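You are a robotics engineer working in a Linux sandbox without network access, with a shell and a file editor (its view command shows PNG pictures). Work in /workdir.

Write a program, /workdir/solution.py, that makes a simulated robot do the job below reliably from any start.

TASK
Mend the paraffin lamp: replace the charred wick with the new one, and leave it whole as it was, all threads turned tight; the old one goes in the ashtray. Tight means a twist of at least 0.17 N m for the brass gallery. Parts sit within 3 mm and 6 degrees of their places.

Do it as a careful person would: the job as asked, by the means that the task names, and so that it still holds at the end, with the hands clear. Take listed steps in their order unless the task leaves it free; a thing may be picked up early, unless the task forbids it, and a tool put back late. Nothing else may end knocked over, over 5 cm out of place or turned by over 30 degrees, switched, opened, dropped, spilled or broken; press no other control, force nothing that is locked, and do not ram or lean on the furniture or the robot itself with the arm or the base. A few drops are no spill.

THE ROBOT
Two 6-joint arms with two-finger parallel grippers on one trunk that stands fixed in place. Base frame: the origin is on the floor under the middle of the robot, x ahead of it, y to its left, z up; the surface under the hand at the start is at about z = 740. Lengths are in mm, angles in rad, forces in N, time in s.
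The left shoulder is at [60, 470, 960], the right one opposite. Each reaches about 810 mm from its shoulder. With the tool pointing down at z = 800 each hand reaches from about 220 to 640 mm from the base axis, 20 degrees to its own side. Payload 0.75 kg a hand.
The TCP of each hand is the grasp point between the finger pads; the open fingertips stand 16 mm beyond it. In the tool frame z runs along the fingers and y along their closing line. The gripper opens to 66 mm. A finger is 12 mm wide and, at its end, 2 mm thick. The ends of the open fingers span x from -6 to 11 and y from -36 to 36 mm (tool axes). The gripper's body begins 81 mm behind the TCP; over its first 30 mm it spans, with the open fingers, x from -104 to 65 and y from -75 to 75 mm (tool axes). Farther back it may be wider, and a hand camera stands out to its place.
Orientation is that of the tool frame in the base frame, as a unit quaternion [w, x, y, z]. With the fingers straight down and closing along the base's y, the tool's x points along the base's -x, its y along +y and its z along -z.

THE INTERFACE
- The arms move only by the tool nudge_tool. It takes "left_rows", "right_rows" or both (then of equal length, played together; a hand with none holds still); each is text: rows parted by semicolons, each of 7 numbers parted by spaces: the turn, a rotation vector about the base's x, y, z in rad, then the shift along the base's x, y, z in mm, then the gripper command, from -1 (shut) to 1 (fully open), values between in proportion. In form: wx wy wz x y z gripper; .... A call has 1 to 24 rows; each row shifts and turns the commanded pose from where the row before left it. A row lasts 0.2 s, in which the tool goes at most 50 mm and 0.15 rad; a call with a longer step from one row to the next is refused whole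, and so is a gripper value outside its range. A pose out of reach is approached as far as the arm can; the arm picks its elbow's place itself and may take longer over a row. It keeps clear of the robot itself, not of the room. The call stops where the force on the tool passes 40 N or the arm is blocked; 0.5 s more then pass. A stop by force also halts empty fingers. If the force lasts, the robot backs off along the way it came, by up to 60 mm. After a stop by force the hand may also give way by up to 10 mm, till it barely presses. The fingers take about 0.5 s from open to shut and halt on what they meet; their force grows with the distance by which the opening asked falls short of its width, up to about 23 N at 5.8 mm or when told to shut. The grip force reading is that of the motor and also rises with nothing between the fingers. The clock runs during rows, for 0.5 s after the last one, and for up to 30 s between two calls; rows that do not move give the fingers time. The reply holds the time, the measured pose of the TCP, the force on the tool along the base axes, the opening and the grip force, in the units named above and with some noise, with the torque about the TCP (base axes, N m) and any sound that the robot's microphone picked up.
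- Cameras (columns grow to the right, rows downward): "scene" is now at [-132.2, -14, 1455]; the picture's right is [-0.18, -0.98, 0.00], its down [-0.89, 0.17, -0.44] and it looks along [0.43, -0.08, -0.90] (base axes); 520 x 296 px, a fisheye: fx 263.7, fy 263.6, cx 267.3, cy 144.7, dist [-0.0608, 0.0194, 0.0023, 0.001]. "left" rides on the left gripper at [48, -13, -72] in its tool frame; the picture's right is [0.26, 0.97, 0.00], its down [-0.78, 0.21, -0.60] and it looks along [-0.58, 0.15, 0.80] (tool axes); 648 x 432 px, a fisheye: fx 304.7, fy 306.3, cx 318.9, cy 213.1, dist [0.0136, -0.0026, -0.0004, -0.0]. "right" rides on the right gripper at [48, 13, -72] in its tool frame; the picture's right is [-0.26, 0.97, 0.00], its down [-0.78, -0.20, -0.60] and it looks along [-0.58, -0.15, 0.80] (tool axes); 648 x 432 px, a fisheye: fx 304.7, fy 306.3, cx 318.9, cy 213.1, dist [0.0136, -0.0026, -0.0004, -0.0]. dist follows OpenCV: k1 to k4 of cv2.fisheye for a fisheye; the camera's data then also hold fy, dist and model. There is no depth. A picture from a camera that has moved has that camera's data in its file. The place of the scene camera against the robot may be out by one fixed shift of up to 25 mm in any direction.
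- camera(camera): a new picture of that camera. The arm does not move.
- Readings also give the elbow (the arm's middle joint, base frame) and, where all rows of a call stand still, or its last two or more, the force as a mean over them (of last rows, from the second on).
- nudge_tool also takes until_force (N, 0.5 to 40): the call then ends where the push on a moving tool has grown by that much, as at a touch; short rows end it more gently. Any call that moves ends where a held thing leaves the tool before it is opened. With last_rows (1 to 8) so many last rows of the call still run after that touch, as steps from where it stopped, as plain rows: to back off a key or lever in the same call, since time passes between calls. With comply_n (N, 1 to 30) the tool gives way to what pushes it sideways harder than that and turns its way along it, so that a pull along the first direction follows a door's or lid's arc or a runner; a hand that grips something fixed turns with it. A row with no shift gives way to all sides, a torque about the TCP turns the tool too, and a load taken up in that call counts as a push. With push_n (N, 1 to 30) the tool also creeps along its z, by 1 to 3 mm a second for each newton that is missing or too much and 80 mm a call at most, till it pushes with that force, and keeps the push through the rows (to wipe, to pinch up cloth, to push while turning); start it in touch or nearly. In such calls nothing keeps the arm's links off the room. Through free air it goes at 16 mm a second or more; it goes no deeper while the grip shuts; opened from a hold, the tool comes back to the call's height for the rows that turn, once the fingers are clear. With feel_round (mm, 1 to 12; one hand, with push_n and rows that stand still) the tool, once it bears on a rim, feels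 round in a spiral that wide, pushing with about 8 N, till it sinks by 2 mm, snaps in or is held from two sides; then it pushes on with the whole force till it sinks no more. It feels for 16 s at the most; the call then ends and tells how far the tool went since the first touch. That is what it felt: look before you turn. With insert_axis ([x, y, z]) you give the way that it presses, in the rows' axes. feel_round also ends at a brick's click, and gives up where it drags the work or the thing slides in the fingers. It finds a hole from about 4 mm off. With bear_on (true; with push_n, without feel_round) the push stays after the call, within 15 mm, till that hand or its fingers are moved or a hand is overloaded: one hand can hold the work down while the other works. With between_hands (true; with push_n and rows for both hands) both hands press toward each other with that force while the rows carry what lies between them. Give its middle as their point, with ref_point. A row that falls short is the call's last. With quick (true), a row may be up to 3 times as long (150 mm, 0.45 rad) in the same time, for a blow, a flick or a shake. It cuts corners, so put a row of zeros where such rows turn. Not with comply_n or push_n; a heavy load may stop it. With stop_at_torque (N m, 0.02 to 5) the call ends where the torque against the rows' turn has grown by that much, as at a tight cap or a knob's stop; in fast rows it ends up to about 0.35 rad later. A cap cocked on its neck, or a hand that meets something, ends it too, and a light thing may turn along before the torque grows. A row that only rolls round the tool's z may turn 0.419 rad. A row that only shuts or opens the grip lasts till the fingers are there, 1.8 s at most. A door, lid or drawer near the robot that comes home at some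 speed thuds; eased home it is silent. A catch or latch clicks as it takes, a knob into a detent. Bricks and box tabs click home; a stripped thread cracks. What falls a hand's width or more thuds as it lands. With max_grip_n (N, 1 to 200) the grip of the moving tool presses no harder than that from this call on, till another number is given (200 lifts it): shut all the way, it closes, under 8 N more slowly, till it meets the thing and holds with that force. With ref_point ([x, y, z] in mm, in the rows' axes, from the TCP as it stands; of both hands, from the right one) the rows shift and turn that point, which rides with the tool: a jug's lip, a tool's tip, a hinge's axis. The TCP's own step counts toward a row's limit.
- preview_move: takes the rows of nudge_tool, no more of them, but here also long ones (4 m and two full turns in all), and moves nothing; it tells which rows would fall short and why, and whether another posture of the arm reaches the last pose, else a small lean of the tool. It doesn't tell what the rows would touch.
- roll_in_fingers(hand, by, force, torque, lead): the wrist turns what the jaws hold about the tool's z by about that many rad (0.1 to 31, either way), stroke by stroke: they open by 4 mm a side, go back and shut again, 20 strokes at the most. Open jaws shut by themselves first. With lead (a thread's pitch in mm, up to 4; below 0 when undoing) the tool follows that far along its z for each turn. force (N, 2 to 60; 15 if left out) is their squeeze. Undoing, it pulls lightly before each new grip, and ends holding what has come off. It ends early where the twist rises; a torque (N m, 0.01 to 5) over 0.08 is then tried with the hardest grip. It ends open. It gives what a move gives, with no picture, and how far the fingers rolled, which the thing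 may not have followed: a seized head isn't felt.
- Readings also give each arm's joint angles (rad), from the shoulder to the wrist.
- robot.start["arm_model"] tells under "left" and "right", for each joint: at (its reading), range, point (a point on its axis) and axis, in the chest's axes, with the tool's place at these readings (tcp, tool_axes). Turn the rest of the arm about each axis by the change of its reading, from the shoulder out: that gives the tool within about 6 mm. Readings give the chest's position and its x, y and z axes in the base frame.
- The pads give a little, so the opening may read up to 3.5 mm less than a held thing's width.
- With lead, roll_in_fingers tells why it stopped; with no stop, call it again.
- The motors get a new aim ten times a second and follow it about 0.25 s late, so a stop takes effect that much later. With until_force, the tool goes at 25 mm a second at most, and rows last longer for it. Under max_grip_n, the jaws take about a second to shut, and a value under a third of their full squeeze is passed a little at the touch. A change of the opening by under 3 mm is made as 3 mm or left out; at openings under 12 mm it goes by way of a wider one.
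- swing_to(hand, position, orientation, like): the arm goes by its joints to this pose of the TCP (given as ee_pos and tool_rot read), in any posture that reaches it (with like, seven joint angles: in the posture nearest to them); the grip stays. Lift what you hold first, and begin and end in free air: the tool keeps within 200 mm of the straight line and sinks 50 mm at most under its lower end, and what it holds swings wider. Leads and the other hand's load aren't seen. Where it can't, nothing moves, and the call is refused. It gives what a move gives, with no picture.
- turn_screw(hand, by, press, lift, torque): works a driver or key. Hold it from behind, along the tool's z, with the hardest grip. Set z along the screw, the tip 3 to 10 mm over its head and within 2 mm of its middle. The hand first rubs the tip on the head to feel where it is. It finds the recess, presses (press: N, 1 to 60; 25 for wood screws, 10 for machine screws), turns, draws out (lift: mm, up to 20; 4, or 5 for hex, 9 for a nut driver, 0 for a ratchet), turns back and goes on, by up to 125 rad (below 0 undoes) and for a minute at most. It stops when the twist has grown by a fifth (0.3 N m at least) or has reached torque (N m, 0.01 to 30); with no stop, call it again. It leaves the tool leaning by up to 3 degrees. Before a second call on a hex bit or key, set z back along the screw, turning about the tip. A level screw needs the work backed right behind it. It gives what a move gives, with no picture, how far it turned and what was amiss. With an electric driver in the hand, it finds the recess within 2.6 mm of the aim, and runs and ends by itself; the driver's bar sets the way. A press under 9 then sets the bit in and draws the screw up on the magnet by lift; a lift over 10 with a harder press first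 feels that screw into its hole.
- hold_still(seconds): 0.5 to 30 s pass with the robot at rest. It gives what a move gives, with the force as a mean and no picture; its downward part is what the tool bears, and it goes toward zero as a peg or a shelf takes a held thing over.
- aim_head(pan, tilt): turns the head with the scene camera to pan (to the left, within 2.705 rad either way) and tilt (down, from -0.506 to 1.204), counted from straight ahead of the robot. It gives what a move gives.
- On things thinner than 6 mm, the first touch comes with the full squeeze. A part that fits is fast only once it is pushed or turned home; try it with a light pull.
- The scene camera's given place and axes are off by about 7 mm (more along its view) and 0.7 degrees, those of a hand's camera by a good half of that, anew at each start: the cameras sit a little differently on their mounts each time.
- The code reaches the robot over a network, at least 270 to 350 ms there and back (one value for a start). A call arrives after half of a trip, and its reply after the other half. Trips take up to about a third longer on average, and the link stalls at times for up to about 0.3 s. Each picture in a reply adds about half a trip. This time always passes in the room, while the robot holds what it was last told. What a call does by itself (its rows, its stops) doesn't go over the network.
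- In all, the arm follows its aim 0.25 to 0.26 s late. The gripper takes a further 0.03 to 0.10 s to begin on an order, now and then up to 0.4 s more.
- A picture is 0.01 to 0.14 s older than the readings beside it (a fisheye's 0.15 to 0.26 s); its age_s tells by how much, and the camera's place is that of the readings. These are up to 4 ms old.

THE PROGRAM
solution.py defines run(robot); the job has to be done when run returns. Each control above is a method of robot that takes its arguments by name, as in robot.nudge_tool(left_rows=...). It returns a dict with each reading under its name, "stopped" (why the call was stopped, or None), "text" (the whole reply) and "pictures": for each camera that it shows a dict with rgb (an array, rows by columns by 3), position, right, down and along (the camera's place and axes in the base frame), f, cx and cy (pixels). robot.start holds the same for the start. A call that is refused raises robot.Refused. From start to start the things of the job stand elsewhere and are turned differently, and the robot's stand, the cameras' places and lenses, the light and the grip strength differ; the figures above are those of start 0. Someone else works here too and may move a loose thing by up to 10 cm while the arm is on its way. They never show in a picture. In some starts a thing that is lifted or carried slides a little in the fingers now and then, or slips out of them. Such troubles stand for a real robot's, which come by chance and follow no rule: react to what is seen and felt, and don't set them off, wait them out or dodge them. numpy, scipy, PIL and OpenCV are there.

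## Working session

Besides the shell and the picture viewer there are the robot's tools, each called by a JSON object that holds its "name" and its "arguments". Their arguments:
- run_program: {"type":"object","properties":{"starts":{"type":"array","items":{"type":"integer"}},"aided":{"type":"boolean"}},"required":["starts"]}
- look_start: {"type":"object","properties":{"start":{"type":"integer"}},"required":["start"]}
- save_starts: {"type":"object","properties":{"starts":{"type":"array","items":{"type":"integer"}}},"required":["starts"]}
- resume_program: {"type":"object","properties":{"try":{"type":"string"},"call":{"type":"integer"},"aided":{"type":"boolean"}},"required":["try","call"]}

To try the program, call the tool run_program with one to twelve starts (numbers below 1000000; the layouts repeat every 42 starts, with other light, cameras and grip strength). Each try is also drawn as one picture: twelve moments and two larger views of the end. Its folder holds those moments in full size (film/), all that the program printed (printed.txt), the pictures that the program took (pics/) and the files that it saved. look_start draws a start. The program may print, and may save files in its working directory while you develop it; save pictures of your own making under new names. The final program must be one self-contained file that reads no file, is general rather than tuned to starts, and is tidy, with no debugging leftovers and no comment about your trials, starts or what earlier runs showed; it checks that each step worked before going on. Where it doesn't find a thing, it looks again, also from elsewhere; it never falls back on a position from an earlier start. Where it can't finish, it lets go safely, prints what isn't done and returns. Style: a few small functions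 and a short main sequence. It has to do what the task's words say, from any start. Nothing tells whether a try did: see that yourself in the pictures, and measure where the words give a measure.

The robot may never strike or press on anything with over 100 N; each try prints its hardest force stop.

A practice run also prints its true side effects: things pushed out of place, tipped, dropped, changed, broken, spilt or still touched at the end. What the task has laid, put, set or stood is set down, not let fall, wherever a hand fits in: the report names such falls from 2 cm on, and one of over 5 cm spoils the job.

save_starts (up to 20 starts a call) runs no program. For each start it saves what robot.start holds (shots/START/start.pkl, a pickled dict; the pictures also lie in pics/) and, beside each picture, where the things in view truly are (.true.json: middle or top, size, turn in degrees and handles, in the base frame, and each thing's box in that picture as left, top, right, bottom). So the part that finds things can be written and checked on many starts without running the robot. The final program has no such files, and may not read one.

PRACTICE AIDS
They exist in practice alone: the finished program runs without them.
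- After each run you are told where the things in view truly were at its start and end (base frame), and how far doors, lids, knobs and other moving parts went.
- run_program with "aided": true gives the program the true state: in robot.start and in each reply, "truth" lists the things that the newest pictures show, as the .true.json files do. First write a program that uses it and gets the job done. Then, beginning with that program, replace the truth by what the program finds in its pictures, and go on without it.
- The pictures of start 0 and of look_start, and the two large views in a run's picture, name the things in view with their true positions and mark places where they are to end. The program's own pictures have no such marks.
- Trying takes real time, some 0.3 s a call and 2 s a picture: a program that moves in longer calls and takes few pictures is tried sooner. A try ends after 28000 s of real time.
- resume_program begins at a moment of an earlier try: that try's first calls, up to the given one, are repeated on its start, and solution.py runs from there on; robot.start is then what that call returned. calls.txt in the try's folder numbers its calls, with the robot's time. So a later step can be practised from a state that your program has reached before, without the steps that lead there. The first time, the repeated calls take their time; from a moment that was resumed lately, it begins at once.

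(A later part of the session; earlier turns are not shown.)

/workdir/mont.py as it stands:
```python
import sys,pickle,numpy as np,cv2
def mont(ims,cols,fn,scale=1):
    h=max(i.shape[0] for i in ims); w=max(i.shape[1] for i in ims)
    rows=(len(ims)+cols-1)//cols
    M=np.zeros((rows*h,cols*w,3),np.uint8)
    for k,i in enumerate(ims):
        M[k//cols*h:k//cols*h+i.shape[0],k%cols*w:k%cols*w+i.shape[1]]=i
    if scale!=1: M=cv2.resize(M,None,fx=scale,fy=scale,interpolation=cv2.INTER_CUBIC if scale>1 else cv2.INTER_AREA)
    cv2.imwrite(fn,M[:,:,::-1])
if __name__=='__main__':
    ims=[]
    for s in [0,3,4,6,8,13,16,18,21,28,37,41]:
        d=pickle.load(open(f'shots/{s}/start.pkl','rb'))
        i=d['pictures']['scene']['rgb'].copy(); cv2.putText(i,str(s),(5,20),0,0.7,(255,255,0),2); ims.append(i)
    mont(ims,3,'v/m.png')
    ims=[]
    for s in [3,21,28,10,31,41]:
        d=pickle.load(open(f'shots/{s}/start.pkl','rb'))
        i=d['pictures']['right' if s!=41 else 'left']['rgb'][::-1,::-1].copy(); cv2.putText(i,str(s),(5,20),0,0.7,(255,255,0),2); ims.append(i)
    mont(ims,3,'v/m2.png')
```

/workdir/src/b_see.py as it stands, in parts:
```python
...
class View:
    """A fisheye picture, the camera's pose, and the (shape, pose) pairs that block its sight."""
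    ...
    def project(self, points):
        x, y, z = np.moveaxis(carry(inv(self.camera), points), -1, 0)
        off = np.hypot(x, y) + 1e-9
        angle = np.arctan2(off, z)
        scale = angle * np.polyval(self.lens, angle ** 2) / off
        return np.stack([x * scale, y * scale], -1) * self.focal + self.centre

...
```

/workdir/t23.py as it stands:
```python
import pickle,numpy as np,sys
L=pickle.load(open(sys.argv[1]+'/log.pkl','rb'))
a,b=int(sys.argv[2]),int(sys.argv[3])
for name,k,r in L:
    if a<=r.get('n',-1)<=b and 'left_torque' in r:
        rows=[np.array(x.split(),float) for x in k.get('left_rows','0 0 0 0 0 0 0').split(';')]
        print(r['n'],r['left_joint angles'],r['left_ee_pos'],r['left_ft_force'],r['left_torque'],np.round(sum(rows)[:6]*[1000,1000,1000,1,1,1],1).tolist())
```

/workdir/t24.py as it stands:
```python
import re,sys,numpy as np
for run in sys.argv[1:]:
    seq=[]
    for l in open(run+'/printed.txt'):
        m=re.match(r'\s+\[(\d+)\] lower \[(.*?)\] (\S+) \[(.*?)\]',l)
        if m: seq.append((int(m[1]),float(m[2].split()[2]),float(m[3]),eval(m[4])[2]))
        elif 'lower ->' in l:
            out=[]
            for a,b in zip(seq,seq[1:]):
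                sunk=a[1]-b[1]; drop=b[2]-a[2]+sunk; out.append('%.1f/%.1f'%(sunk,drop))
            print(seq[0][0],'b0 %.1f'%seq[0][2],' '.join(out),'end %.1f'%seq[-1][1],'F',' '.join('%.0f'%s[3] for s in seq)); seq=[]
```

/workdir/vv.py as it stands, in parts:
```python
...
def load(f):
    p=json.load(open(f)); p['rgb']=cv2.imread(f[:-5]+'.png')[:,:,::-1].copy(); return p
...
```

```bash
cd /workdir && awk '/\[26[1-9]\]|\[2[78][0-9]\]|\[29[0-3]\]/' runs/023_start11/printed.txt | cut -c1-170; echo; awk '/\[36[0-9]\]|\[3[789][0-9]\]|\[40[0-7]\]/' runs/023_start11/printed.txt | cut -c1-170
```

```text
      [261] truth brass gallery [327.0, 312.0, 793.0] yaw 60.0 tilt 0 foot 775.0
      [262] truth brass gallery [420.0, 132.0, 891.0] yaw 48.0 tilt 0 foot 873.0
      [263] truth brass gallery [421.0, 127.0, 897.0] yaw 48.0 tilt 1 foot 878.0
      [264] truth brass gallery [421.0, 132.0, 894.0] yaw 48.0 tilt 0 foot 876.0
      [265] truth brass gallery [421.0, 127.0, 900.0] yaw 48.0 tilt 1 foot 881.0
      [266] truth brass gallery [420.0, 131.0, 898.0] yaw 48.0 tilt 0 foot 879.0
   [266] travel foot [423.2 133.  880.9] z [ -0.1   0.4 -57.3] j6 -0.007 w 49.8 F [3.8, -4.1, -1.4] T [0.01, 0.1, -0.09]
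   [267] fit GALLERY at [424.  132.  880.4] d=[ 0.8 -1.  -0.5] tilt 0.2 sup 0.70/0.00 n 705 (0.5s)
   [267] sight_load foot [424.  132.  880.4] z [ -0.1   0.4 -57.3] j6 -0.007 w 49.8 F [3.8, -4.1, -1.4] T [0.01, 0.1, -0.09]
   [267] fit WITH_CONE at [423.3 130.9 749.6] d=[ 0.3 -0.2 -0.7] tilt 0.1 sup 0.68/0.00 n 414 (0.5s)
      [268] truth brass gallery [421.0, 129.0, 895.0] yaw 48.0 tilt 1 foot 877.0
      [268] lower [ 1.6 -0.4 48.4] 0.0 [3.1, -2.2, 1.7]
      [269] truth brass gallery [420.0, 130.0, 890.0] yaw 48.0 tilt 1 foot 871.0
      [269] lower [ 0.7 -0.2 43.5] 0.0 [2.8, -2.5, 2.1]
      [270] truth brass gallery [418.0, 129.0, 886.0] yaw 48.0 tilt 1 foot 867.0
      [270] lower [-1.6 -1.1 39. ] 0.0 [-0.5, -1.2, 2.4]
      [271] truth brass gallery [420.0, 131.0, 880.0] yaw 48.0 tilt 1 foot 861.0
      [271] lower [-0.1  1.2 32.4] 0.0 [2.9, -2.3, 2.8]
      [272] truth brass gallery [420.0, 130.0, 874.0] yaw 48.0 tilt 1 foot 856.0
      [272] lower [ 0.1  1.  27.4] 0.0 [1.2, -1.3, 3.8]
      [273] truth brass gallery [420.0, 131.0, 868.0] yaw 48.0 tilt 1 foot 849.0
      [273] lower [ 0.4  0.7 21.1] 0.0 [2.1, -0.6, 2.4]
      [274] truth brass gallery [419.0, 128.0, 863.0] yaw 48.0 tilt 1 foot 844.0
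      [274] lower [-0.5 -1.5 16. ] 0.0 [0.7, -2.1, 3.0]
      [275] truth brass gallery [419.0, 129.0, 860.0] yaw 48.0 tilt 1 foot 841.0
      [275] lower [-0.5 -1.1 13.1] 0.0 [-1.7, -0.7, 5.4]
      [276] truth brass gallery [419.0, 128.0, 859.0] yaw 47.0 tilt 0 foot 841.0
      [276] lower [-0.2 -2.  12.8] 5.7 [-0.6, -0.6, 12.5]
   [278] lower -> 12.8 foot [423.1 128.9 842.6] z [  0.7  -0.6 -57.3] j6 -0.009 w 49.8 F [-7.0, 5.0, 4.5] T [0.03, -0.11, 0.05]
      [279] truth burner cone [419.0, 130.0, 854.0] yaw -89.0 tilt 0 foot 841.0
      [279] truth brass gallery [419.0, 129.0, 898.0] yaw 47.0 tilt 1 foot 879.0
   [279] travel foot [423.3 130.5 881.4] z [  0.3   0.2 -57.3] j6 -0.010 w 49.8 F [4.4, -4.1, -0.7] T [0.0, 0.11, 0.07]
   [280] fit GALLERY at [423.  131.1 881.4] d=[-0.3  0.6 -0. ] tilt 1.1 sup 0.70/0.00 n 707 (0.5s)
   [280] sight_load foot [423.  131.1 881.4] z [  0.3   0.2 -57.3] j6 -0.010 w 49.8 F [4.4, -4.1, -0.7] T [0.0, 0.11, 0.07]
   [280] fit WITH_CONE at [424.1 131.5 750. ] d=[0.7 0.6 0.4] tilt 0.8 sup 0.71/0.00 n 414 (0.5s)
      [281] truth brass gallery [421.0, 129.0, 896.0] yaw 47.0 tilt 1 foot 878.0
      [281] lower [ 0.1 -1.5 49.2] 0.0 [2.7, -3.5, 2.3]
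      [282] truth brass gallery [420.0, 130.0, 891.0] yaw 47.0 tilt 1 foot 872.0
      [282] lower [-1.5 -0.  43.4] 0.0 [2.9, -3.1, 2.7]
      [283] truth brass gallery [421.0, 129.0, 888.0] yaw 47.0 tilt 0 foot 869.0
      [283] lower [ 0.6 -0.3 40.7] 0.0 [-0.6, -1.9, 3.5]
      [284] truth brass gallery [421.0, 129.0, 882.0] yaw 47.0 tilt 0 foot 863.0
      [284] lower [ 0.7 -0.4 34.1] 0.0 [0.7, -1.9, 3.3]
      [285] truth brass gallery [421.0, 130.0, 876.0] yaw 47.0 tilt 0 foot 858.0
      [285] lower [ 0.4 -0.1 29. ] 0.0 [1.6, -0.9, 2.6]
      [286] truth brass gallery [421.0, 130.0, 870.0] yaw 47.0 tilt 0 foot 852.0
      [286] lower [ 0.1  0.1 22.6] 0.0 [0.6, -1.1, 4.0]
      [287] truth brass gallery [420.0, 131.0, 864.0] yaw 47.0 tilt 0 foot 845.0
      [287] lower [-0.3  0.5 16.7] 0.0 [0.3, -1.6, 3.2]
      [288] truth burner cone [420.0, 130.0, 854.0] yaw -89.0 tilt 0 foot 841.0
      [288] truth brass gallery [421.0, 130.0, 858.0] yaw 47.0 tilt 0 foot 840.0
      [288] lower [ 0.2 -0.  11.4] 0.0 [0.5, -0.5, 4.7]
      [289] truth brass gallery [420.0, 131.0, 851.0] yaw 47.0 tilt 0 foot 833.0
      [289] lower [-0.3  0.4  4. ] 0.0 [1.1, -1.9, 2.8]
      [290] truth brass gallery [420.0, 130.0, 849.0] yaw 47.0 tilt 0 foot 830.0
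      [290] lower [-0.2  0.3  2. ] 0.0 [1.1, -1.3, 2.8]
      [291] truth wick [419.0, 130.0, 840.0] yaw 154.0 tilt 0 foot 820.0
      [291] truth brass gallery [420.0, 130.0, 847.0] yaw 47.0 tilt 0 foot 829.0
      [291] lower [-0.7  0.8 -0.6] 0.0 [0.3, -0.3, 6.0]
      [292] lower [-0.7  0.8 -0.6] 1.8 [0.4, 0.4, 9.1]

   [360] lower -> 0.1 foot [493.8 464.5 840.7] z [  9.7  -0.4 -56.5] j6 -0.005 w 65.8 F [3.2, -1.2, -0.5] T [0.04, 0.15, 0.11]
      [361] truth glass chimney [493.0, 463.0, 804.0] yaw -48.0 tilt 0 foot 749.0
   [361] shut_on foot [494.1 464.9 840.7] z [  9.7  -0.3 -56.5] j6 -0.007 w 32.0 F [5.8, -1.0, 0.6] T [-0.2, 0.21, 0.05]
      [362] truth glass chimney [490.0, 464.0, 829.0] yaw -48.0 tilt 1 foot 773.0
      [363] truth glass chimney [426.0, 131.0, 930.0] yaw -89.0 tilt 1 foot 874.0
      [364] truth glass chimney [419.0, 130.0, 927.0] yaw -89.0 tilt 0 foot 872.0
      [365] truth glass chimney [422.0, 131.0, 930.0] yaw -89.0 tilt 0 foot 875.0
   [365] travel foot [425.6 131.6 881.6] z [  7.4  -6.8 -56.4] j6 -0.012 w 32.0 F [0.4, -0.5, -0.7] T [0.03, 0.11, 0.03]
   [366] fit CHIMNEY at [425.4 131.3 876. ] d=[-0.2 -0.3 -5.6] tilt 0.5 sup 0.59/0.00 n 439 (0.4s)
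   [366] sight_load foot [425.4 131.3 876. ] z [  7.4  -6.8 -56.4] j6 -0.012 w 32.0 F [0.4, -0.5, -0.7] T [0.03, 0.11, 0.03]
   [366] fit WITH_GALLERY at [422.7 130.6 750.1] d=[-1.3 -0.9  0.1] tilt 0.2 sup 0.58/0.35 n 300 (0.3s)
      [367] truth glass chimney [418.0, 131.0, 936.0] yaw -89.0 tilt 0 foot 881.0
      [368] truth glass chimney [423.0, 130.0, 937.0] yaw -89.0 tilt 0 foot 882.0
      [369] truth glass chimney [417.0, 129.0, 935.0] yaw -89.0 tilt 1 foot 879.0
      [370] truth glass chimney [423.0, 130.0, 935.0] yaw -88.0 tilt 0 foot 880.0
   [370] travel foot [426.  130.6 880.5] z [  7.3  -6.7 -56.4] j6 -0.007 w 32.0 F [6.8, -7.6, 1.7] T [0.09, 0.06, -0.07]
   [371] fit CHIMNEY at [425.9 130.7 880.6] d=[-0.1  0.1  0.1] tilt 0.3 sup 0.59/0.00 n 440 (0.5s)
   [371] sight_load foot [425.9 130.7 880.6] z [  7.3  -6.7 -56.4] j6 -0.007 w 32.0 F [6.8, -7.6, 1.7] T [0.09, 0.06, -0.07]
   [371] fit WITH_GALLERY at [422.5 130.6 749.9] d=[-0.2  0.  -0.2] tilt 0.2 sup 0.60/0.35 n 295 (0.3s)
      [372] truth glass chimney [417.0, 128.0, 933.0] yaw -89.0 tilt 0 foot 878.0
      [373] truth glass chimney [424.0, 131.0, 937.0] yaw -88.0 tilt 0 foot 882.0
      [374] truth glass chimney [417.0, 130.0, 933.0] yaw -89.0 tilt 0 foot 878.0
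      [375] truth glass chimney [420.0, 131.0, 938.0] yaw -89.0 tilt 0 foot 883.0
   [375] travel foot [422.3 131.5 883.7] z [  7.1  -6.4 -56.5] j6 -0.009 w 32.0 F [-0.6, 0.7, -0.7] T [0.13, -0.03, -0.08]
      [376] truth glass chimney [420.0, 130.0, 938.0] yaw -89.0 tilt 0 foot 883.0
   [376] fit CHIMNEY at [422.4 131.6 883.7] d=[ 0.   0.1 -0.1] tilt 0.1 sup 0.58/0.00 n 438 (0.4s)
   [376] sight_load foot [422.4 131.6 883.7] z [  7.1  -6.4 -56.5] j6 -0.009 w 32.0 F [-0.6, 0.7, -0.7] T [0.13, -0.03, -0.08]
   [376] fit WITH_GALLERY at [422.3 130.9 749.8] d=[-0.3  0.3 -0. ] tilt 0.2 sup 0.58/0.36 n 300 (0.3s)
      [377] truth glass chimney [421.0, 130.0, 934.0] yaw -89.0 tilt 0 foot 879.0
      [377] lower [ 2.   0.2 30.9] 0.0 [3.7, -3.5, 3.0]
      [378] truth glass chimney [420.0, 130.0, 929.0] yaw -89.0 tilt 0 foot 874.0
      [378] lower [ 1.6  0.6 26.1] 0.0 [3.3, -2.2, 4.0]
      [379] truth glass chimney [420.0, 130.0, 924.0] yaw -89.0 tilt 1 foot 869.0
      [379] lower [ 2.   0.2 20.6] 0.0 [1.6, -1.3, 3.5]
      [380] truth glass chimney [418.0, 129.0, 918.0] yaw -89.0 tilt 1 foot 863.0
      [380] lower [-1.3 -2.2 15.6] 0.0 [2.1, -1.0, 2.9]
      [381] truth glass chimney [419.0, 128.0, 916.0] yaw -89.0 tilt 1 foot 861.0
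      [381] lower [ 0.9 -2.9 13.6] 0.0 [6.3, -5.2, 10.5]
      [383] truth glass chimney [418.0, 130.0, 916.0] yaw -89.0 tilt 1 foot 861.0
   [383] lower -> 13.6 foot [422.  129.9 862.2] z [  7.3  -7.1 -56.4] j6 -0.007 w 32.0 F [-5.9, 5.0, -1.0] T [0.03, 0.09, 0.04]
      [384] truth glass chimney [420.0, 128.0, 943.0] yaw -89.0 tilt 1 foot 887.0
      [385] truth glass chimney [416.0, 131.0, 933.0] yaw -89.0 tilt 1 foot 877.0
      [386] truth glass chimney [421.0, 131.0, 937.0] yaw -88.0 tilt 1 foot 882.0
      [387] truth glass chimney [417.0, 130.0, 933.0] yaw -89.0 tilt 1 foot 877.0
      [388] truth glass chimney [420.0, 133.0, 933.0] yaw -89.0 tilt 1 foot 878.0
   [388] travel foot [423.4 133.5 879. ] z [  7.1  -6.3 -56.5] j6 -0.009 w 32.0 F [3.6, -3.4, -1.1] T [0.0, 0.06, 0.0]
   [389] fit CHIMNEY at [421.9 134.  879.1] d=[-1.5  0.6  0.1] tilt 1.0 sup 0.58/0.00 n 443 (0.5s)
   [389] sight_load foot [421.9 134.  879.1] z [  7.1  -6.3 -56.5] j6 -0.009 w 32.0 F [3.6, -3.4, -1.1] T [0.0, 0.06, 0.0]
   [389] fit WITH_GALLERY at [423.  130.3 750. ] d=[ 0.7 -0.6  0.2] tilt 0.1 sup 0.55/0.29 n 303 (0.3s)
      [390] truth glass chimney [418.0, 128.0, 935.0] yaw -89.0 tilt 0 foot 880.0
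      [391] truth glass chimney [421.0, 132.0, 936.0] yaw -88.0 tilt 0 foot 881.0
   [391] travel foot [423.4 132.6 881.5] z [  7.7  -6.9 -56.4] j6 -0.007 w 32.0 F [-4.1, 3.1, -3.5] T [-0.06, -0.12, -0.02]
   [392] fit CHIMNEY at [423.3 132.9 881.5] d=[-0.1  0.2 -0. ] tilt 0.3 sup 0.58/0.00 n 443 (0.4s)
   [392] sight_load foot [423.3 132.9 881.5] z [  7.7  -6.9 -56.4] j6 -0.007 w 32.0 F [-4.1, 3.1, -3.5] T [-0.06, -0.12, -0.02]
   [392] fit WITH_GALLERY at [422.2 130.2 750.1] d=[-0.8 -0.1  0.1] tilt 0.2 sup 0.58/0.31 n 297 (0.3s)
      [393] truth glass chimney [422.0, 130.0, 932.0] yaw -89.0 tilt 0 foot 877.0
      [393] lower [ 3.2  0.7 28.6] 0.0 [3.1, -2.7, 0.8]
      [394] truth glass chimney [422.0, 130.0, 928.0] yaw -89.0 tilt 0 foot 873.0
      [394] lower [ 2.4  1.4 24.3] 0.0 [3.3, -2.0, 3.0]
      [395] truth glass chimney [420.0, 129.0, 924.0] yaw -88.0 tilt 1 foot 869.0
      [395] lower [ 0.8 -0.8 20.3] 0.0 [-0.4, -0.4, 3.6]
      [396] truth glass chimney [419.0, 129.0, 918.0] yaw -88.0 tilt 1 foot 863.0
      [396] lower [-0.5 -0.4 14.2] 0.0 [0.3, -0.7, 3.7]
      [397] truth glass chimney [420.0, 129.0, 912.0] yaw -88.0 tilt 1 foot 857.0
      [397] lower [ 0.4 -0.4  8.1] 0.0 [1.4, -0.3, 2.7]
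      [398] truth glass chimney [420.0, 130.0, 907.0] yaw -88.0 tilt 1 foot 852.0
      [398] lower [-0.   0.   3.8] 0.0 [0.9, -0.8, 3.5]
      [399] truth glass chimney [420.0, 130.0, 906.0] yaw -88.0 tilt 1 foot 850.0
      [399] lower [ 0.4 -0.4  2.4] 0.0 [0.5, -0.6, 3.6]
      [400] truth glass chimney [420.0, 130.0, 904.0] yaw -88.0 tilt 1 foot 848.0
      [400] lower [ 0.6 -0.5  0.4] 0.0 [0.5, 0.3, 3.9]
      [401] truth glass chimney [420.0, 130.0, 903.0] yaw -88.0 tilt 1 foot 847.0
      [401] lower [ 0.9 -0.8 -0.1] 1.3 [2.5, -1.0, 7.5]
      [402] truth glass chimney [420.0, 129.0, 903.0] yaw -88.0 tilt 1 foot 847.0
      [402] lower [ 1.2 -1.1 -0.1] 3.1 [2.1, -2.8, 8.8]
      [404] truth glass chimney [421.0, 129.0, 903.0] yaw -88.0 tilt 1 foot 848.0
   [404] lower -> -0.1 foot [424.2 130.  849.1] z [  8.2  -7.7 -56.2] j6 -0.007 w 32.0 F [-0.2, 0.8, 1.1] T [0.01, 0.09, -0.06]
      [405] truth glass chimney [421.0, 129.0, 903.0] yaw -88.0 tilt 0 foot 848.0
   [407] fit CHIMNEY at [423.8 129.3 848.5] d=[ 1.6 -1.  -0.7] tilt 0.2 sup 0.64/0.00 n 364 (0.3s)
   [407] put_on foot [423.9 130.2 987.4] z [  7.8  -7.4 -56.3] j6 -0.007 w 66.0 F [-4.6, 4.5, -4.9] T [0.01, -0.09, -0.03]
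== [407] t=627 step 12 transfer shade
```

```bash
cd /workdir && python t23.py runs/023_start11 362 402; python t23.py runs/023_start11 266 277
```

```text
362 [0.031, 0.288, 0.0, 1.824, -0.042, 0.874, -0.012] [490.6, 462.4, 878.8] [-4.2, -0.1, -2.4] [-0.06, -0.08, -0.05] [1.7, -0.1, 2.7, 0.2, 0.4, 27.1]
363 [0.757, 0.382, 0.0, 1.309, -0.038, 1.276, -0.021] [428.1, 131.6, 983.5] [3.5, -3.4, 1.6] [0.12, 0.05, 0.02] [1.7, -14.5, -721.3, -68.0, -332.7, 104.6]
364 [0.775, 0.375, 0.0, 1.33, -0.049, 1.271, -0.005] [420.8, 129.8, 980.6] [-1.6, 0.7, -3.0] [-0.05, -0.08, 0.02] [6.2, -0.4, -2.8, -5.8, -1.6, -0.0]
365 [0.768, 0.375, 0.0, 1.318, -0.045, 1.276, -0.012] [423.5, 130.6, 984.2] [0.4, -0.5, -0.7] [0.03, 0.11, 0.03] [-5.8, -1.0, 1.0, 1.8, 0.5, 3.2]
367 [0.777, 0.375, 0.0, 1.299, -0.049, 1.309, -0.007] [420.5, 129.5, 990.1] [-5.7, 5.6, -5.5] [-0.1, -0.07, -0.05] [7.8, 4.5, -1.7, -2.0, -1.6, 5.2]
368 [0.771, 0.375, 0.0, 1.295, -0.049, 1.299, -0.007] [424.5, 129.3, 991.1] [-0.8, 1.6, -0.5] [0.13, 0.08, -0.13] [-3.6, -3.7, 2.4, 2.1, -0.3, -0.1]
369 [0.778, 0.38, 0.0, 1.293, -0.047, 1.312, -0.007] [419.3, 128.2, 988.5] [-3.7, 3.2, -3.1] [0.06, -0.04, 0.1] [5.8, 5.8, -3.1, -1.9, -0.5, -1.5]
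370 [0.768, 0.38, 0.0, 1.295, -0.045, 1.297, -0.007] [425.1, 129.5, 989.2] [6.8, -7.6, 1.7] [0.09, 0.06, -0.07] [-5.0, -5.1, 3.3, 1.8, 0.7, 0.5]
372 [0.782, 0.379, 0.0, 1.302, -0.047, 1.304, -0.009] [418.7, 127.2, 986.7] [1.5, -2.3, -0.8] [-0.02, 0.03, -0.01] [5.7, 1.5, -6.7, -3.2, -0.7, 0.4]
373 [0.77, 0.379, 0.0, 1.288, -0.054, 1.302, -0.005] [425.8, 130.1, 991.3] [5.6, -5.8, 2.0] [0.03, 0.09, -0.07] [-4.2, -4.2, 7.4, 3.1, 2.1, 2.4]
374 [0.777, 0.374, 0.0, 1.309, -0.044, 1.3, -0.01] [418.7, 129.4, 987.0] [1.1, -0.4, -2.0] [-0.08, -0.04, -0.07] [1.9, 9.6, -7.2, -4.1, -0.8, -2.3]
375 [0.773, 0.374, 0.0, 1.293, -0.047, 1.311, -0.009] [422.0, 130.1, 992.1] [-0.6, 0.7, -0.7] [0.13, -0.03, -0.08] [-1.3, -7.1, 2.0, 2.9, -0.1, 2.2]
377 [0.771, 0.374, 0.0, 1.307, -0.047, 1.29, -0.009] [422.6, 129.7, 987.7] [3.7, -3.5, 3.0] [0.05, 0.13, -0.02] [3.2, 7.0, -0.6, -0.8, 0.0, -9.8]
378 [0.771, 0.374, 0.0, 1.323, -0.047, 1.274, -0.009] [422.0, 129.6, 983.3] [3.3, -2.2, 4.0] [0.11, 0.04, -0.07] [-0.5, 3.5, -0.4, -0.8, -0.0, -6.1]
379 [0.771, 0.374, 0.0, 1.342, -0.047, 1.251, -0.009] [421.8, 129.9, 977.9] [1.6, -1.3, 3.5] [0.11, 0.05, -0.12] [-1.3, 3.6, -0.3, -0.8, -0.2, -6.1]
380 [0.773, 0.377, 0.0, 1.354, -0.037, 1.239, -0.007] [420.1, 128.9, 972.2] [2.1, -1.0, 2.9] [0.12, 0.11, 0.01] [-0.6, 3.6, -0.3, -0.8, -0.1, -6.1]
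381 [0.773, 0.375, 0.0, 1.365, -0.04, 1.22, -0.007] [421.0, 128.2, 970.2] [6.3, -5.2, 10.5] [0.01, 0.53, -0.13] [5.1, -4.7, -2.1, 0.8, 1.0, -5.9]
382 [0.773, 0.375, 0.0, 1.367, -0.04, 1.218, -0.007] [421.0, 128.2, 970.3] [2.9, -2.2, 8.7] [-0.07, 0.4, -0.13] [0.0, 0.0, 0.0, 0.0, 0.0, 1.5]
383 [0.773, 0.375, 0.0, 1.365, -0.042, 1.227, -0.007] [420.1, 129.2, 970.1] [-5.9, 5.0, -1.0] [0.03, 0.09, 0.04] [-10.2, -10.5, 0.0, 1.1, -1.1, 6.2]
384 [0.773, 0.375, 0.0, 1.276, -0.045, 1.319, -0.007] [422.8, 127.7, 996.5] [2.2, -1.5, 0.5] [0.04, -0.06, 0.03] [0.2, -0.4, 4.0, 0.3, 0.0, 30.9]
385 [0.778, 0.375, 0.0, 1.309, -0.049, 1.3, -0.007] [419.3, 129.2, 986.7] [-1.4, -0.2, -2.7] [-0.01, -0.1, 0.1] [6.2, 3.4, -2.3, -1.6, 1.3, -8.0]
386 [0.77, 0.375, 0.0, 1.293, -0.045, 1.306, -0.007] [423.8, 130.6, 990.9] [-0.9, 1.8, -2.2] [-0.03, -0.12, 0.01] [-4.8, -4.9, 3.8, 2.4, 0.3, 2.3]
387 [0.777, 0.375, 0.0, 1.307, -0.047, 1.297, -0.007] [419.6, 128.8, 987.2] [3.9, -5.3, 0.8] [0.16, 0.04, 0.08] [3.5, 0.5, -4.7, -1.7, -0.7, -2.8]
388 [0.77, 0.375, 0.0, 1.307, -0.049, 1.297, -0.009] [422.6, 131.8, 987.3] [3.6, -3.4, -1.1] [0.0, 0.06, 0.0] [-1.5, -1.6, 2.9, 1.4, 0.6, 1.5]
390 [0.782, 0.365, 0.0, 1.319, -0.052, 1.276, -0.005] [420.0, 127.2, 989.2] [0.1, -0.8, -2.3] [-0.02, -0.12, 0.11] [-9.4, -15.7, -4.4, -0.7, -2.8, 2.1]
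391 [0.77, 0.365, 0.0, 1.316, -0.049, 1.283, -0.007] [423.3, 131.4, 989.9] [-4.1, 3.1, -3.5] [-0.06, -0.12, -0.02] [1.0, 0.9, 5.4, 2.0, 1.7, 0.4]
393 [0.77, 0.365, 0.0, 1.33, -0.049, 1.258, -0.007] [423.7, 129.9, 986.3] [3.1, -2.7, 0.8] [0.02, -0.04, -0.12] [1.3, 9.4, -0.2, -1.3, -0.3, -9.8]
394 [0.77, 0.365, 0.0, 1.344, -0.049, 1.246, -0.007] [423.4, 130.4, 982.2] [3.3, -2.0, 3.0] [0.15, 0.01, -0.12] [-1.5, 3.6, -0.3, -0.8, -0.2, -6.1]
395 [0.77, 0.365, 0.0, 1.358, -0.04, 1.229, -0.005] [421.9, 129.4, 977.7] [-0.4, -0.4, 3.6] [0.07, 0.01, 0.02] [-3.3, 3.6, -0.1, -0.8, -0.6, -6.0]
396 [0.77, 0.367, 0.0, 1.375, -0.038, 1.213, -0.005] [421.0, 129.5, 972.1] [0.3, -0.7, 3.7] [0.08, 0.05, 0.0] [1.8, 1.9, -0.7, -0.4, 0.4, -6.1]
397 [0.77, 0.372, 0.0, 1.388, -0.04, 1.194, -0.005] [422.1, 129.7, 966.1] [1.4, -0.3, 2.7] [0.14, 0.05, 0.04] [2.5, -2.9, -1.6, 0.5, 0.5, -5.9]
398 [0.77, 0.372, 0.0, 1.403, -0.04, 1.178, -0.007] [421.8, 130.3, 960.7] [0.9, -0.8, 3.5] [0.03, 0.13, 0.07] [0.8, 0.9, -0.6, -0.2, 0.2, -4.9]
399 [0.77, 0.375, 0.0, 1.403, -0.04, 1.175, -0.007] [421.7, 130.1, 959.3] [0.5, -0.6, 3.6] [0.07, 0.11, 0.06] [-0.1, 0.0, -0.3, -0.0, -0.0, -2.2]
400 [0.77, 0.375, 0.0, 1.41, -0.04, 1.166, -0.007] [421.6, 130.2, 957.2] [0.5, 0.3, 3.9] [0.09, 0.14, 0.12] [-0.0, 0.0, -0.2, -0.0, -0.0, -1.8]
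401 [0.77, 0.375, 0.0, 1.412, -0.04, 1.162, -0.007] [421.8, 130.0, 956.6] [2.5, -1.0, 7.5] [0.21, 0.29, 0.13] [-0.0, 0.0, -0.2, -0.0, -0.0, -1.8]
402 [0.77, 0.375, 0.0, 1.412, -0.04, 1.161, -0.007] [422.1, 129.8, 956.6] [2.1, -2.8, 8.8] [0.32, 0.31, 0.12] [-0.0, 0.0, -0.2, -0.0, -0.0, -1.8]
266 [0.771, 0.541, 0.0, 1.274, -0.049, 1.337, -0.007] [421.3, 132.1, 914.8] [3.8, -4.1, -1.4] [0.01, 0.1, -0.09] [4.6, 4.7, 2.9, -0.7, 2.7, -2.1]
268 [0.771, 0.539, 0.0, 1.285, -0.047, 1.316, -0.007] [422.1, 130.5, 912.1] [3.1, -2.2, 1.7] [0.05, 0.0, -0.06] [1.5, 9.0, 0.5, -1.6, 0.1, -9.7]
269 [0.771, 0.539, 0.0, 1.302, -0.045, 1.297, -0.007] [420.9, 131.4, 906.9] [2.8, -2.5, 2.1] [0.11, 0.08, -0.11] [1.3, 4.5, 0.0, -1.0, 0.3, -6.0]
270 [0.771, 0.541, 0.0, 1.314, -0.035, 1.285, -0.007] [419.0, 130.6, 902.8] [-0.5, -1.2, 2.4] [0.09, 0.01, 0.1] [0.6, 2.3, -0.3, -0.5, 0.2, -6.0]
271 [0.771, 0.548, 0.0, 1.325, -0.047, 1.269, -0.01] [420.5, 132.5, 896.7] [2.9, -2.3, 2.8] [0.03, 0.11, -0.02] [4.7, -6.0, -3.2, 1.2, 1.0, -5.9]
272 [0.771, 0.55, 0.0, 1.339, -0.047, 1.248, -0.01] [420.4, 132.1, 891.4] [1.2, -1.3, 3.8] [0.12, 0.07, -0.02] [-5.4, 1.6, 0.8, -0.4, -1.0, -6.0]
273 [0.771, 0.557, 0.0, 1.349, -0.047, 1.229, -0.01] [420.0, 132.1, 885.2] [2.1, -0.6, 2.4] [0.13, 0.04, -0.11] [-3.2, 0.4, 0.0, -0.1, -0.6, -6.0]
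274 [0.771, 0.565, 0.0, 1.353, -0.037, 1.216, -0.009] [419.3, 130.1, 879.6] [0.7, -2.1, 3.0] [0.12, 0.05, 0.06] [-2.3, 1.3, 0.2, -0.3, -0.4, -6.0]
275 [0.771, 0.567, 0.0, 1.36, -0.038, 1.206, -0.01] [419.1, 130.3, 876.4] [-1.7, -0.7, 5.4] [-0.01, -0.02, 0.05] [5.8, -3.1, -3.1, 0.6, 1.2, -5.9]
276 [0.775, 0.567, 0.0, 1.361, -0.045, 1.201, -0.009] [419.4, 129.8, 876.1] [-0.6, -0.6, 12.5] [0.28, 0.19, 0.02] [3.2, -1.5, -2.0, 0.3, 0.7, -6.0]
277 [0.775, 0.567, 0.0, 1.363, -0.045, 1.201, -0.009] [419.4, 129.9, 876.0] [1.1, -2.6, 14.1] [0.32, 0.17, 0.1] [0.0, 0.0, 0.0, 0.0, 0.0, 1.5]
```

```bash
cd /workdir && cat > t25.py <<'E'
from vv import *
ims=[]
for run,L in (('023_start1',(520,230)),('023_start3',(370,30)),('023_start7',(470,80)),('023_start11',(420,130))):
    f=[f for f in sorted(glob.glob('runs/'+run+'/pics/*_scene.json'))][-1]
    v=View(load(f)); xs=np.arange(200,-220,-1.)+L[0]; ys=np.arange(430,-430,-1.)+L[1]
    P=np.stack([*np.meshgrid(xs,ys,indexing='ij'),np.full((len(xs),len(ys)),755.)],-1)
    im=cv2.remap(v.rgb,v.project(P).astype(np.float32),None,cv2.INTER_CUBIC).clip(0,255).astype(np.uint8)
    for x in range(-200,201,100):
        for y in range(-400,401,100): cv2.circle(im,(430-y,200-x),2,(0,255,0),-1)
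    ims.append(im)
mont(ims,2,'v/a.png',.85)
E
python t25.py; cat t19.py
```

```text
import json,pickle,os,numpy as np
for f in ('a_geo','b_see','c_parts','d_hand','e_job'): exec(open(f'src/{f}.py').read())
np.set_printoptions(precision=0,suppress=True)
class R: pass
for s in range(42):
    T={}
    for c in ['scene','left','right']:
        for t in json.load(open(f'shots/{s}/pics/000_{c}.true.json'))['things']: T[t['name']]=t
    r=R(); r.start=pickle.load(open(f'shots/{s}/start.pkl','rb')); j=Job(r)
    if not all(k in T for k in ('wick','ashtray','lamp font')): print(s,'missing',list(T)); continue
    P=lambda n: np.array([*T[n]['centre'][:2],749.])
    j.site=P('lamp font'); j.set_lamp(pose(j.site)); j.new_wick.place=pose(P('wick')); j.ashtray=P('ashtray'); out=[]
    def st(p,pt,holds=None):
        H=holds or [p.hold(l) for l in p.leans]
        try: t,h=j.stance(H,pt,10 if holds else 50)
        except Trouble as e: out.append(p.name[:4]+' FAIL'); return H[0]
        b=np.arctan2(-t[0,1],t[1,1])-j.hand.bearing(pt)
        out.append('%s %.0f/%.1f'%(p.name[:4],np.degrees(np.arccos(-t[2,2])),b)); return h
    for p in reversed(j.covers):
        h=st(p,p.place[:3,3]); j.stack.remove(p); p.place=None; st(p,j.site+(0,0,j.top()+12),[h]); st(p,j.site+p.spot,[h]); p.place=pose(j.site+p.spot); out[-3:]=[o for o in out[-3:] if 'FAIL' in o or '0.0' not in o]
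    h=st(j.old_wick,j.ashtray_floor()); st(j.old_wick,j.old_wick.place[:3,3],[h]); j.stack=[]; j.old_wick.place=pose(j.ashtray_floor())
    st(j.new_wick,P('wick'))
    print(s,j.site[:2],P('wick')[:2]-j.site[:2],out)
```

View /workdir/v/a.png

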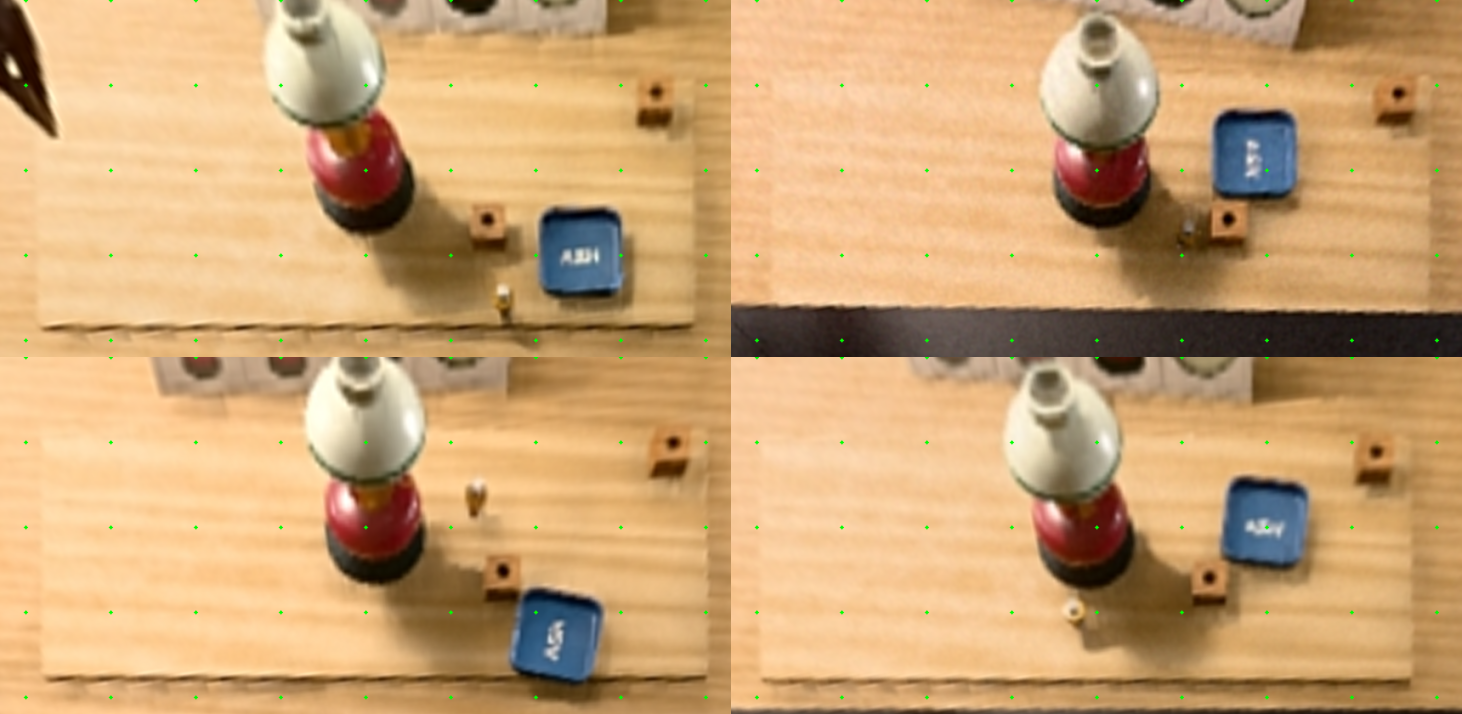

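```bash
cd /workdir && awk '/\[5[3-9]\]|\[6[0-9]\]/' runs/023_start11/printed.txt | cut -c1-170; python t24.py runs/023_start11 | cut -c1-10 >/dev/null; python t23.py runs/023_start11 58 68
```

```text
      [53] lower [-0.5  0.4  0.6] 0.0 [0.1, -0.5, 5.0]
   [54] lower -> 0.6 foot [421.6 130.  938.3] z [  7.8  -7.7 -56.2] j6 -0.005 w 66.0 F [1.5, -2.5, 0.9] T [0.1, 0.05, 0.03]
      [55] truth glass chimney [419.0, 129.0, 903.0] yaw -90.0 tilt 1 foot 847.0
   [55] shut_on foot [422.1 130.  938.3] z [  7.9  -7.7 -56.2] j6 -0.005 w 32.0 F [2.0, -1.9, 1.1] T [-0.08, 0.03, -0.07]
      [56] truth glass chimney [419.0, 129.0, 930.0] yaw -90.0 tilt 1 foot 874.0
      [57] truth glass chimney [488.0, 466.0, 830.0] yaw -48.0 tilt 2 foot 774.0
      [58] truth glass chimney [491.0, 463.0, 825.0] yaw -48.0 tilt 2 foot 769.0
   [58] travel foot [492.6 463.1 773.6] z [  9.9  -0.1 -56.4] j6 -0.009 w 32.0 F [-2.4, 0.1, -1.4] T [-0.02, -0.11, -0.04]
   [59] fit CHIMNEY at [490.6 465.3 773.2] d=[-2.1  2.2 -0.3] tilt 1.6 sup 0.52/0.00 n 456 (0.4s)
   [59] sight_load foot [490.6 465.3 773.2] z [  9.9  -0.1 -56.4] j6 -0.009 w 32.0 F [-2.4, 0.1, -1.4] T [-0.02, -0.11, -0.04]
      [60] truth glass chimney [493.0, 463.0, 821.0] yaw -48.0 tilt 2 foot 765.0
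      [60] lower [ 0.6  0.2 20.3] 0.0 [1.4, -0.3, 4.2]
      [61] truth glass chimney [493.0, 463.0, 813.0] yaw -48.0 tilt 2 foot 757.0
      [61] lower [ 1.1  0.6 12.7] 0.0 [1.6, 0.9, 3.7]
      [62] truth glass chimney [492.0, 462.0, 805.0] yaw -48.0 tilt 2 foot 749.0
      [62] lower [-1.  -1.4  4.2] 0.0 [0.5, 0.0, 3.6]
      [63] truth glass chimney [493.0, 462.0, 805.0] yaw -48.0 tilt 2 foot 749.0
      [63] lower [ 0.5 -1.   4. ] 2.3 [2.4, -0.4, 7.8]
      [64] truth glass chimney [494.0, 462.0, 805.0] yaw -48.0 tilt 2 foot 749.0
      [64] lower [2.3 0.1 4.2] 4.8 [-2.6, -1.3, 10.4]
   [66] lower -> 4.2 foot [495.6 465.6 752.8] z [ 10.8  -0.  -56.3] j6 -0.002 w 32.0 F [-0.8, -0.4, 3.3] T [-0.14, 0.02, -0.03]
      [67] truth glass chimney [492.0, 463.0, 804.0] yaw -48.0 tilt 0 foot 749.0
   [69] fit CHIMNEY at [493.5 464.6 751.3] d=[-2.1 -1.  -1.5] tilt 0.2 sup 0.57/0.00 n 362 (0.3s)
   [69] park foot [496.5 464.2 884.3] z [ 10.3   0.2 -56.4] j6 -0.002 w 66.0 F [5.9, -0.4, -0.5] T [-0.01, 0.13, -0.04]
== [69] t=132 step 4 transfer gallery
58 [0.037, 0.288, 0.0, 1.836, -0.045, 0.848, -0.009] [491.2, 461.0, 876.1] [-2.4, 0.1, -1.4] [-0.02, -0.11, -0.04] [3.0, 6.7, 0.4, 3.9, -1.3, -4.4]
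60 [0.037, 0.293, 0.0, 1.847, -0.045, 0.817, -0.009] [493.1, 461.0, 872.1] [1.4, -0.3, 4.2] [-0.05, 0.09, 0.05] [-1.0, 4.7, -0.8, -1.2, -0.2, -11.1]
61 [0.037, 0.307, 0.0, 1.855, -0.047, 0.794, -0.009] [492.9, 460.8, 864.4] [1.6, 0.9, 3.7] [-0.03, 0.16, -0.03] [-0.9, 1.4, -0.6, -0.4, -0.2, -8.0]
62 [0.037, 0.326, 0.0, 1.857, -0.038, 0.785, -0.009] [492.4, 459.8, 855.8] [0.5, 0.0, 3.6] [0.05, 0.1, -0.06] [-3.0, 2.6, 1.1, -0.6, -0.5, -7.7]
63 [0.037, 0.326, 0.0, 1.859, -0.04, 0.777, -0.009] [493.4, 460.2, 855.4] [2.4, -0.4, 7.8] [-0.16, 0.3, 0.06] [5.3, -2.5, -4.3, 0.5, 0.9, -2.4]
64 [0.038, 0.326, 0.0, 1.859, -0.047, 0.771, -0.005] [494.2, 460.0, 855.6] [-2.6, -1.3, 10.4] [-0.27, 0.3, -0.1] [2.3, 1.0, -2.0, -0.2, 0.4, -2.4]
65 [0.038, 0.326, 0.0, 1.859, -0.049, 0.771, -0.002] [494.3, 460.0, 855.6] [-1.4, 0.4, 9.5] [-0.3, 0.1, -0.07] [0.0, 0.0, 0.0, 0.0, 0.0, 1.5]
66 [0.038, 0.326, 0.0, 1.859, -0.049, 0.771, -0.002] [494.4, 460.0, 855.6] [-0.8, -0.4, 3.3] [-0.14, 0.02, -0.03] [-0.6, -14.6, 0.0, 3.2, -0.1, 5.4]
67 [0.038, 0.326, 0.0, 1.859, -0.052, 0.771, -0.002] [494.4, 460.3, 855.6] [-2.5, 0.3, 2.0] [-0.01, 0.04, 0.02] [0.0, 0.0, 0.0, 0.0, 0.0, 0.0]
68 [0.038, 0.26, 0.0, 1.796, -0.054, 0.909, -0.002] [495.3, 461.8, 898.5] [5.9, -0.4, -0.5] [-0.01, 0.13, -0.04] [3.7, -0.3, 6.3, 0.3, 1.0, 47.3]
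```

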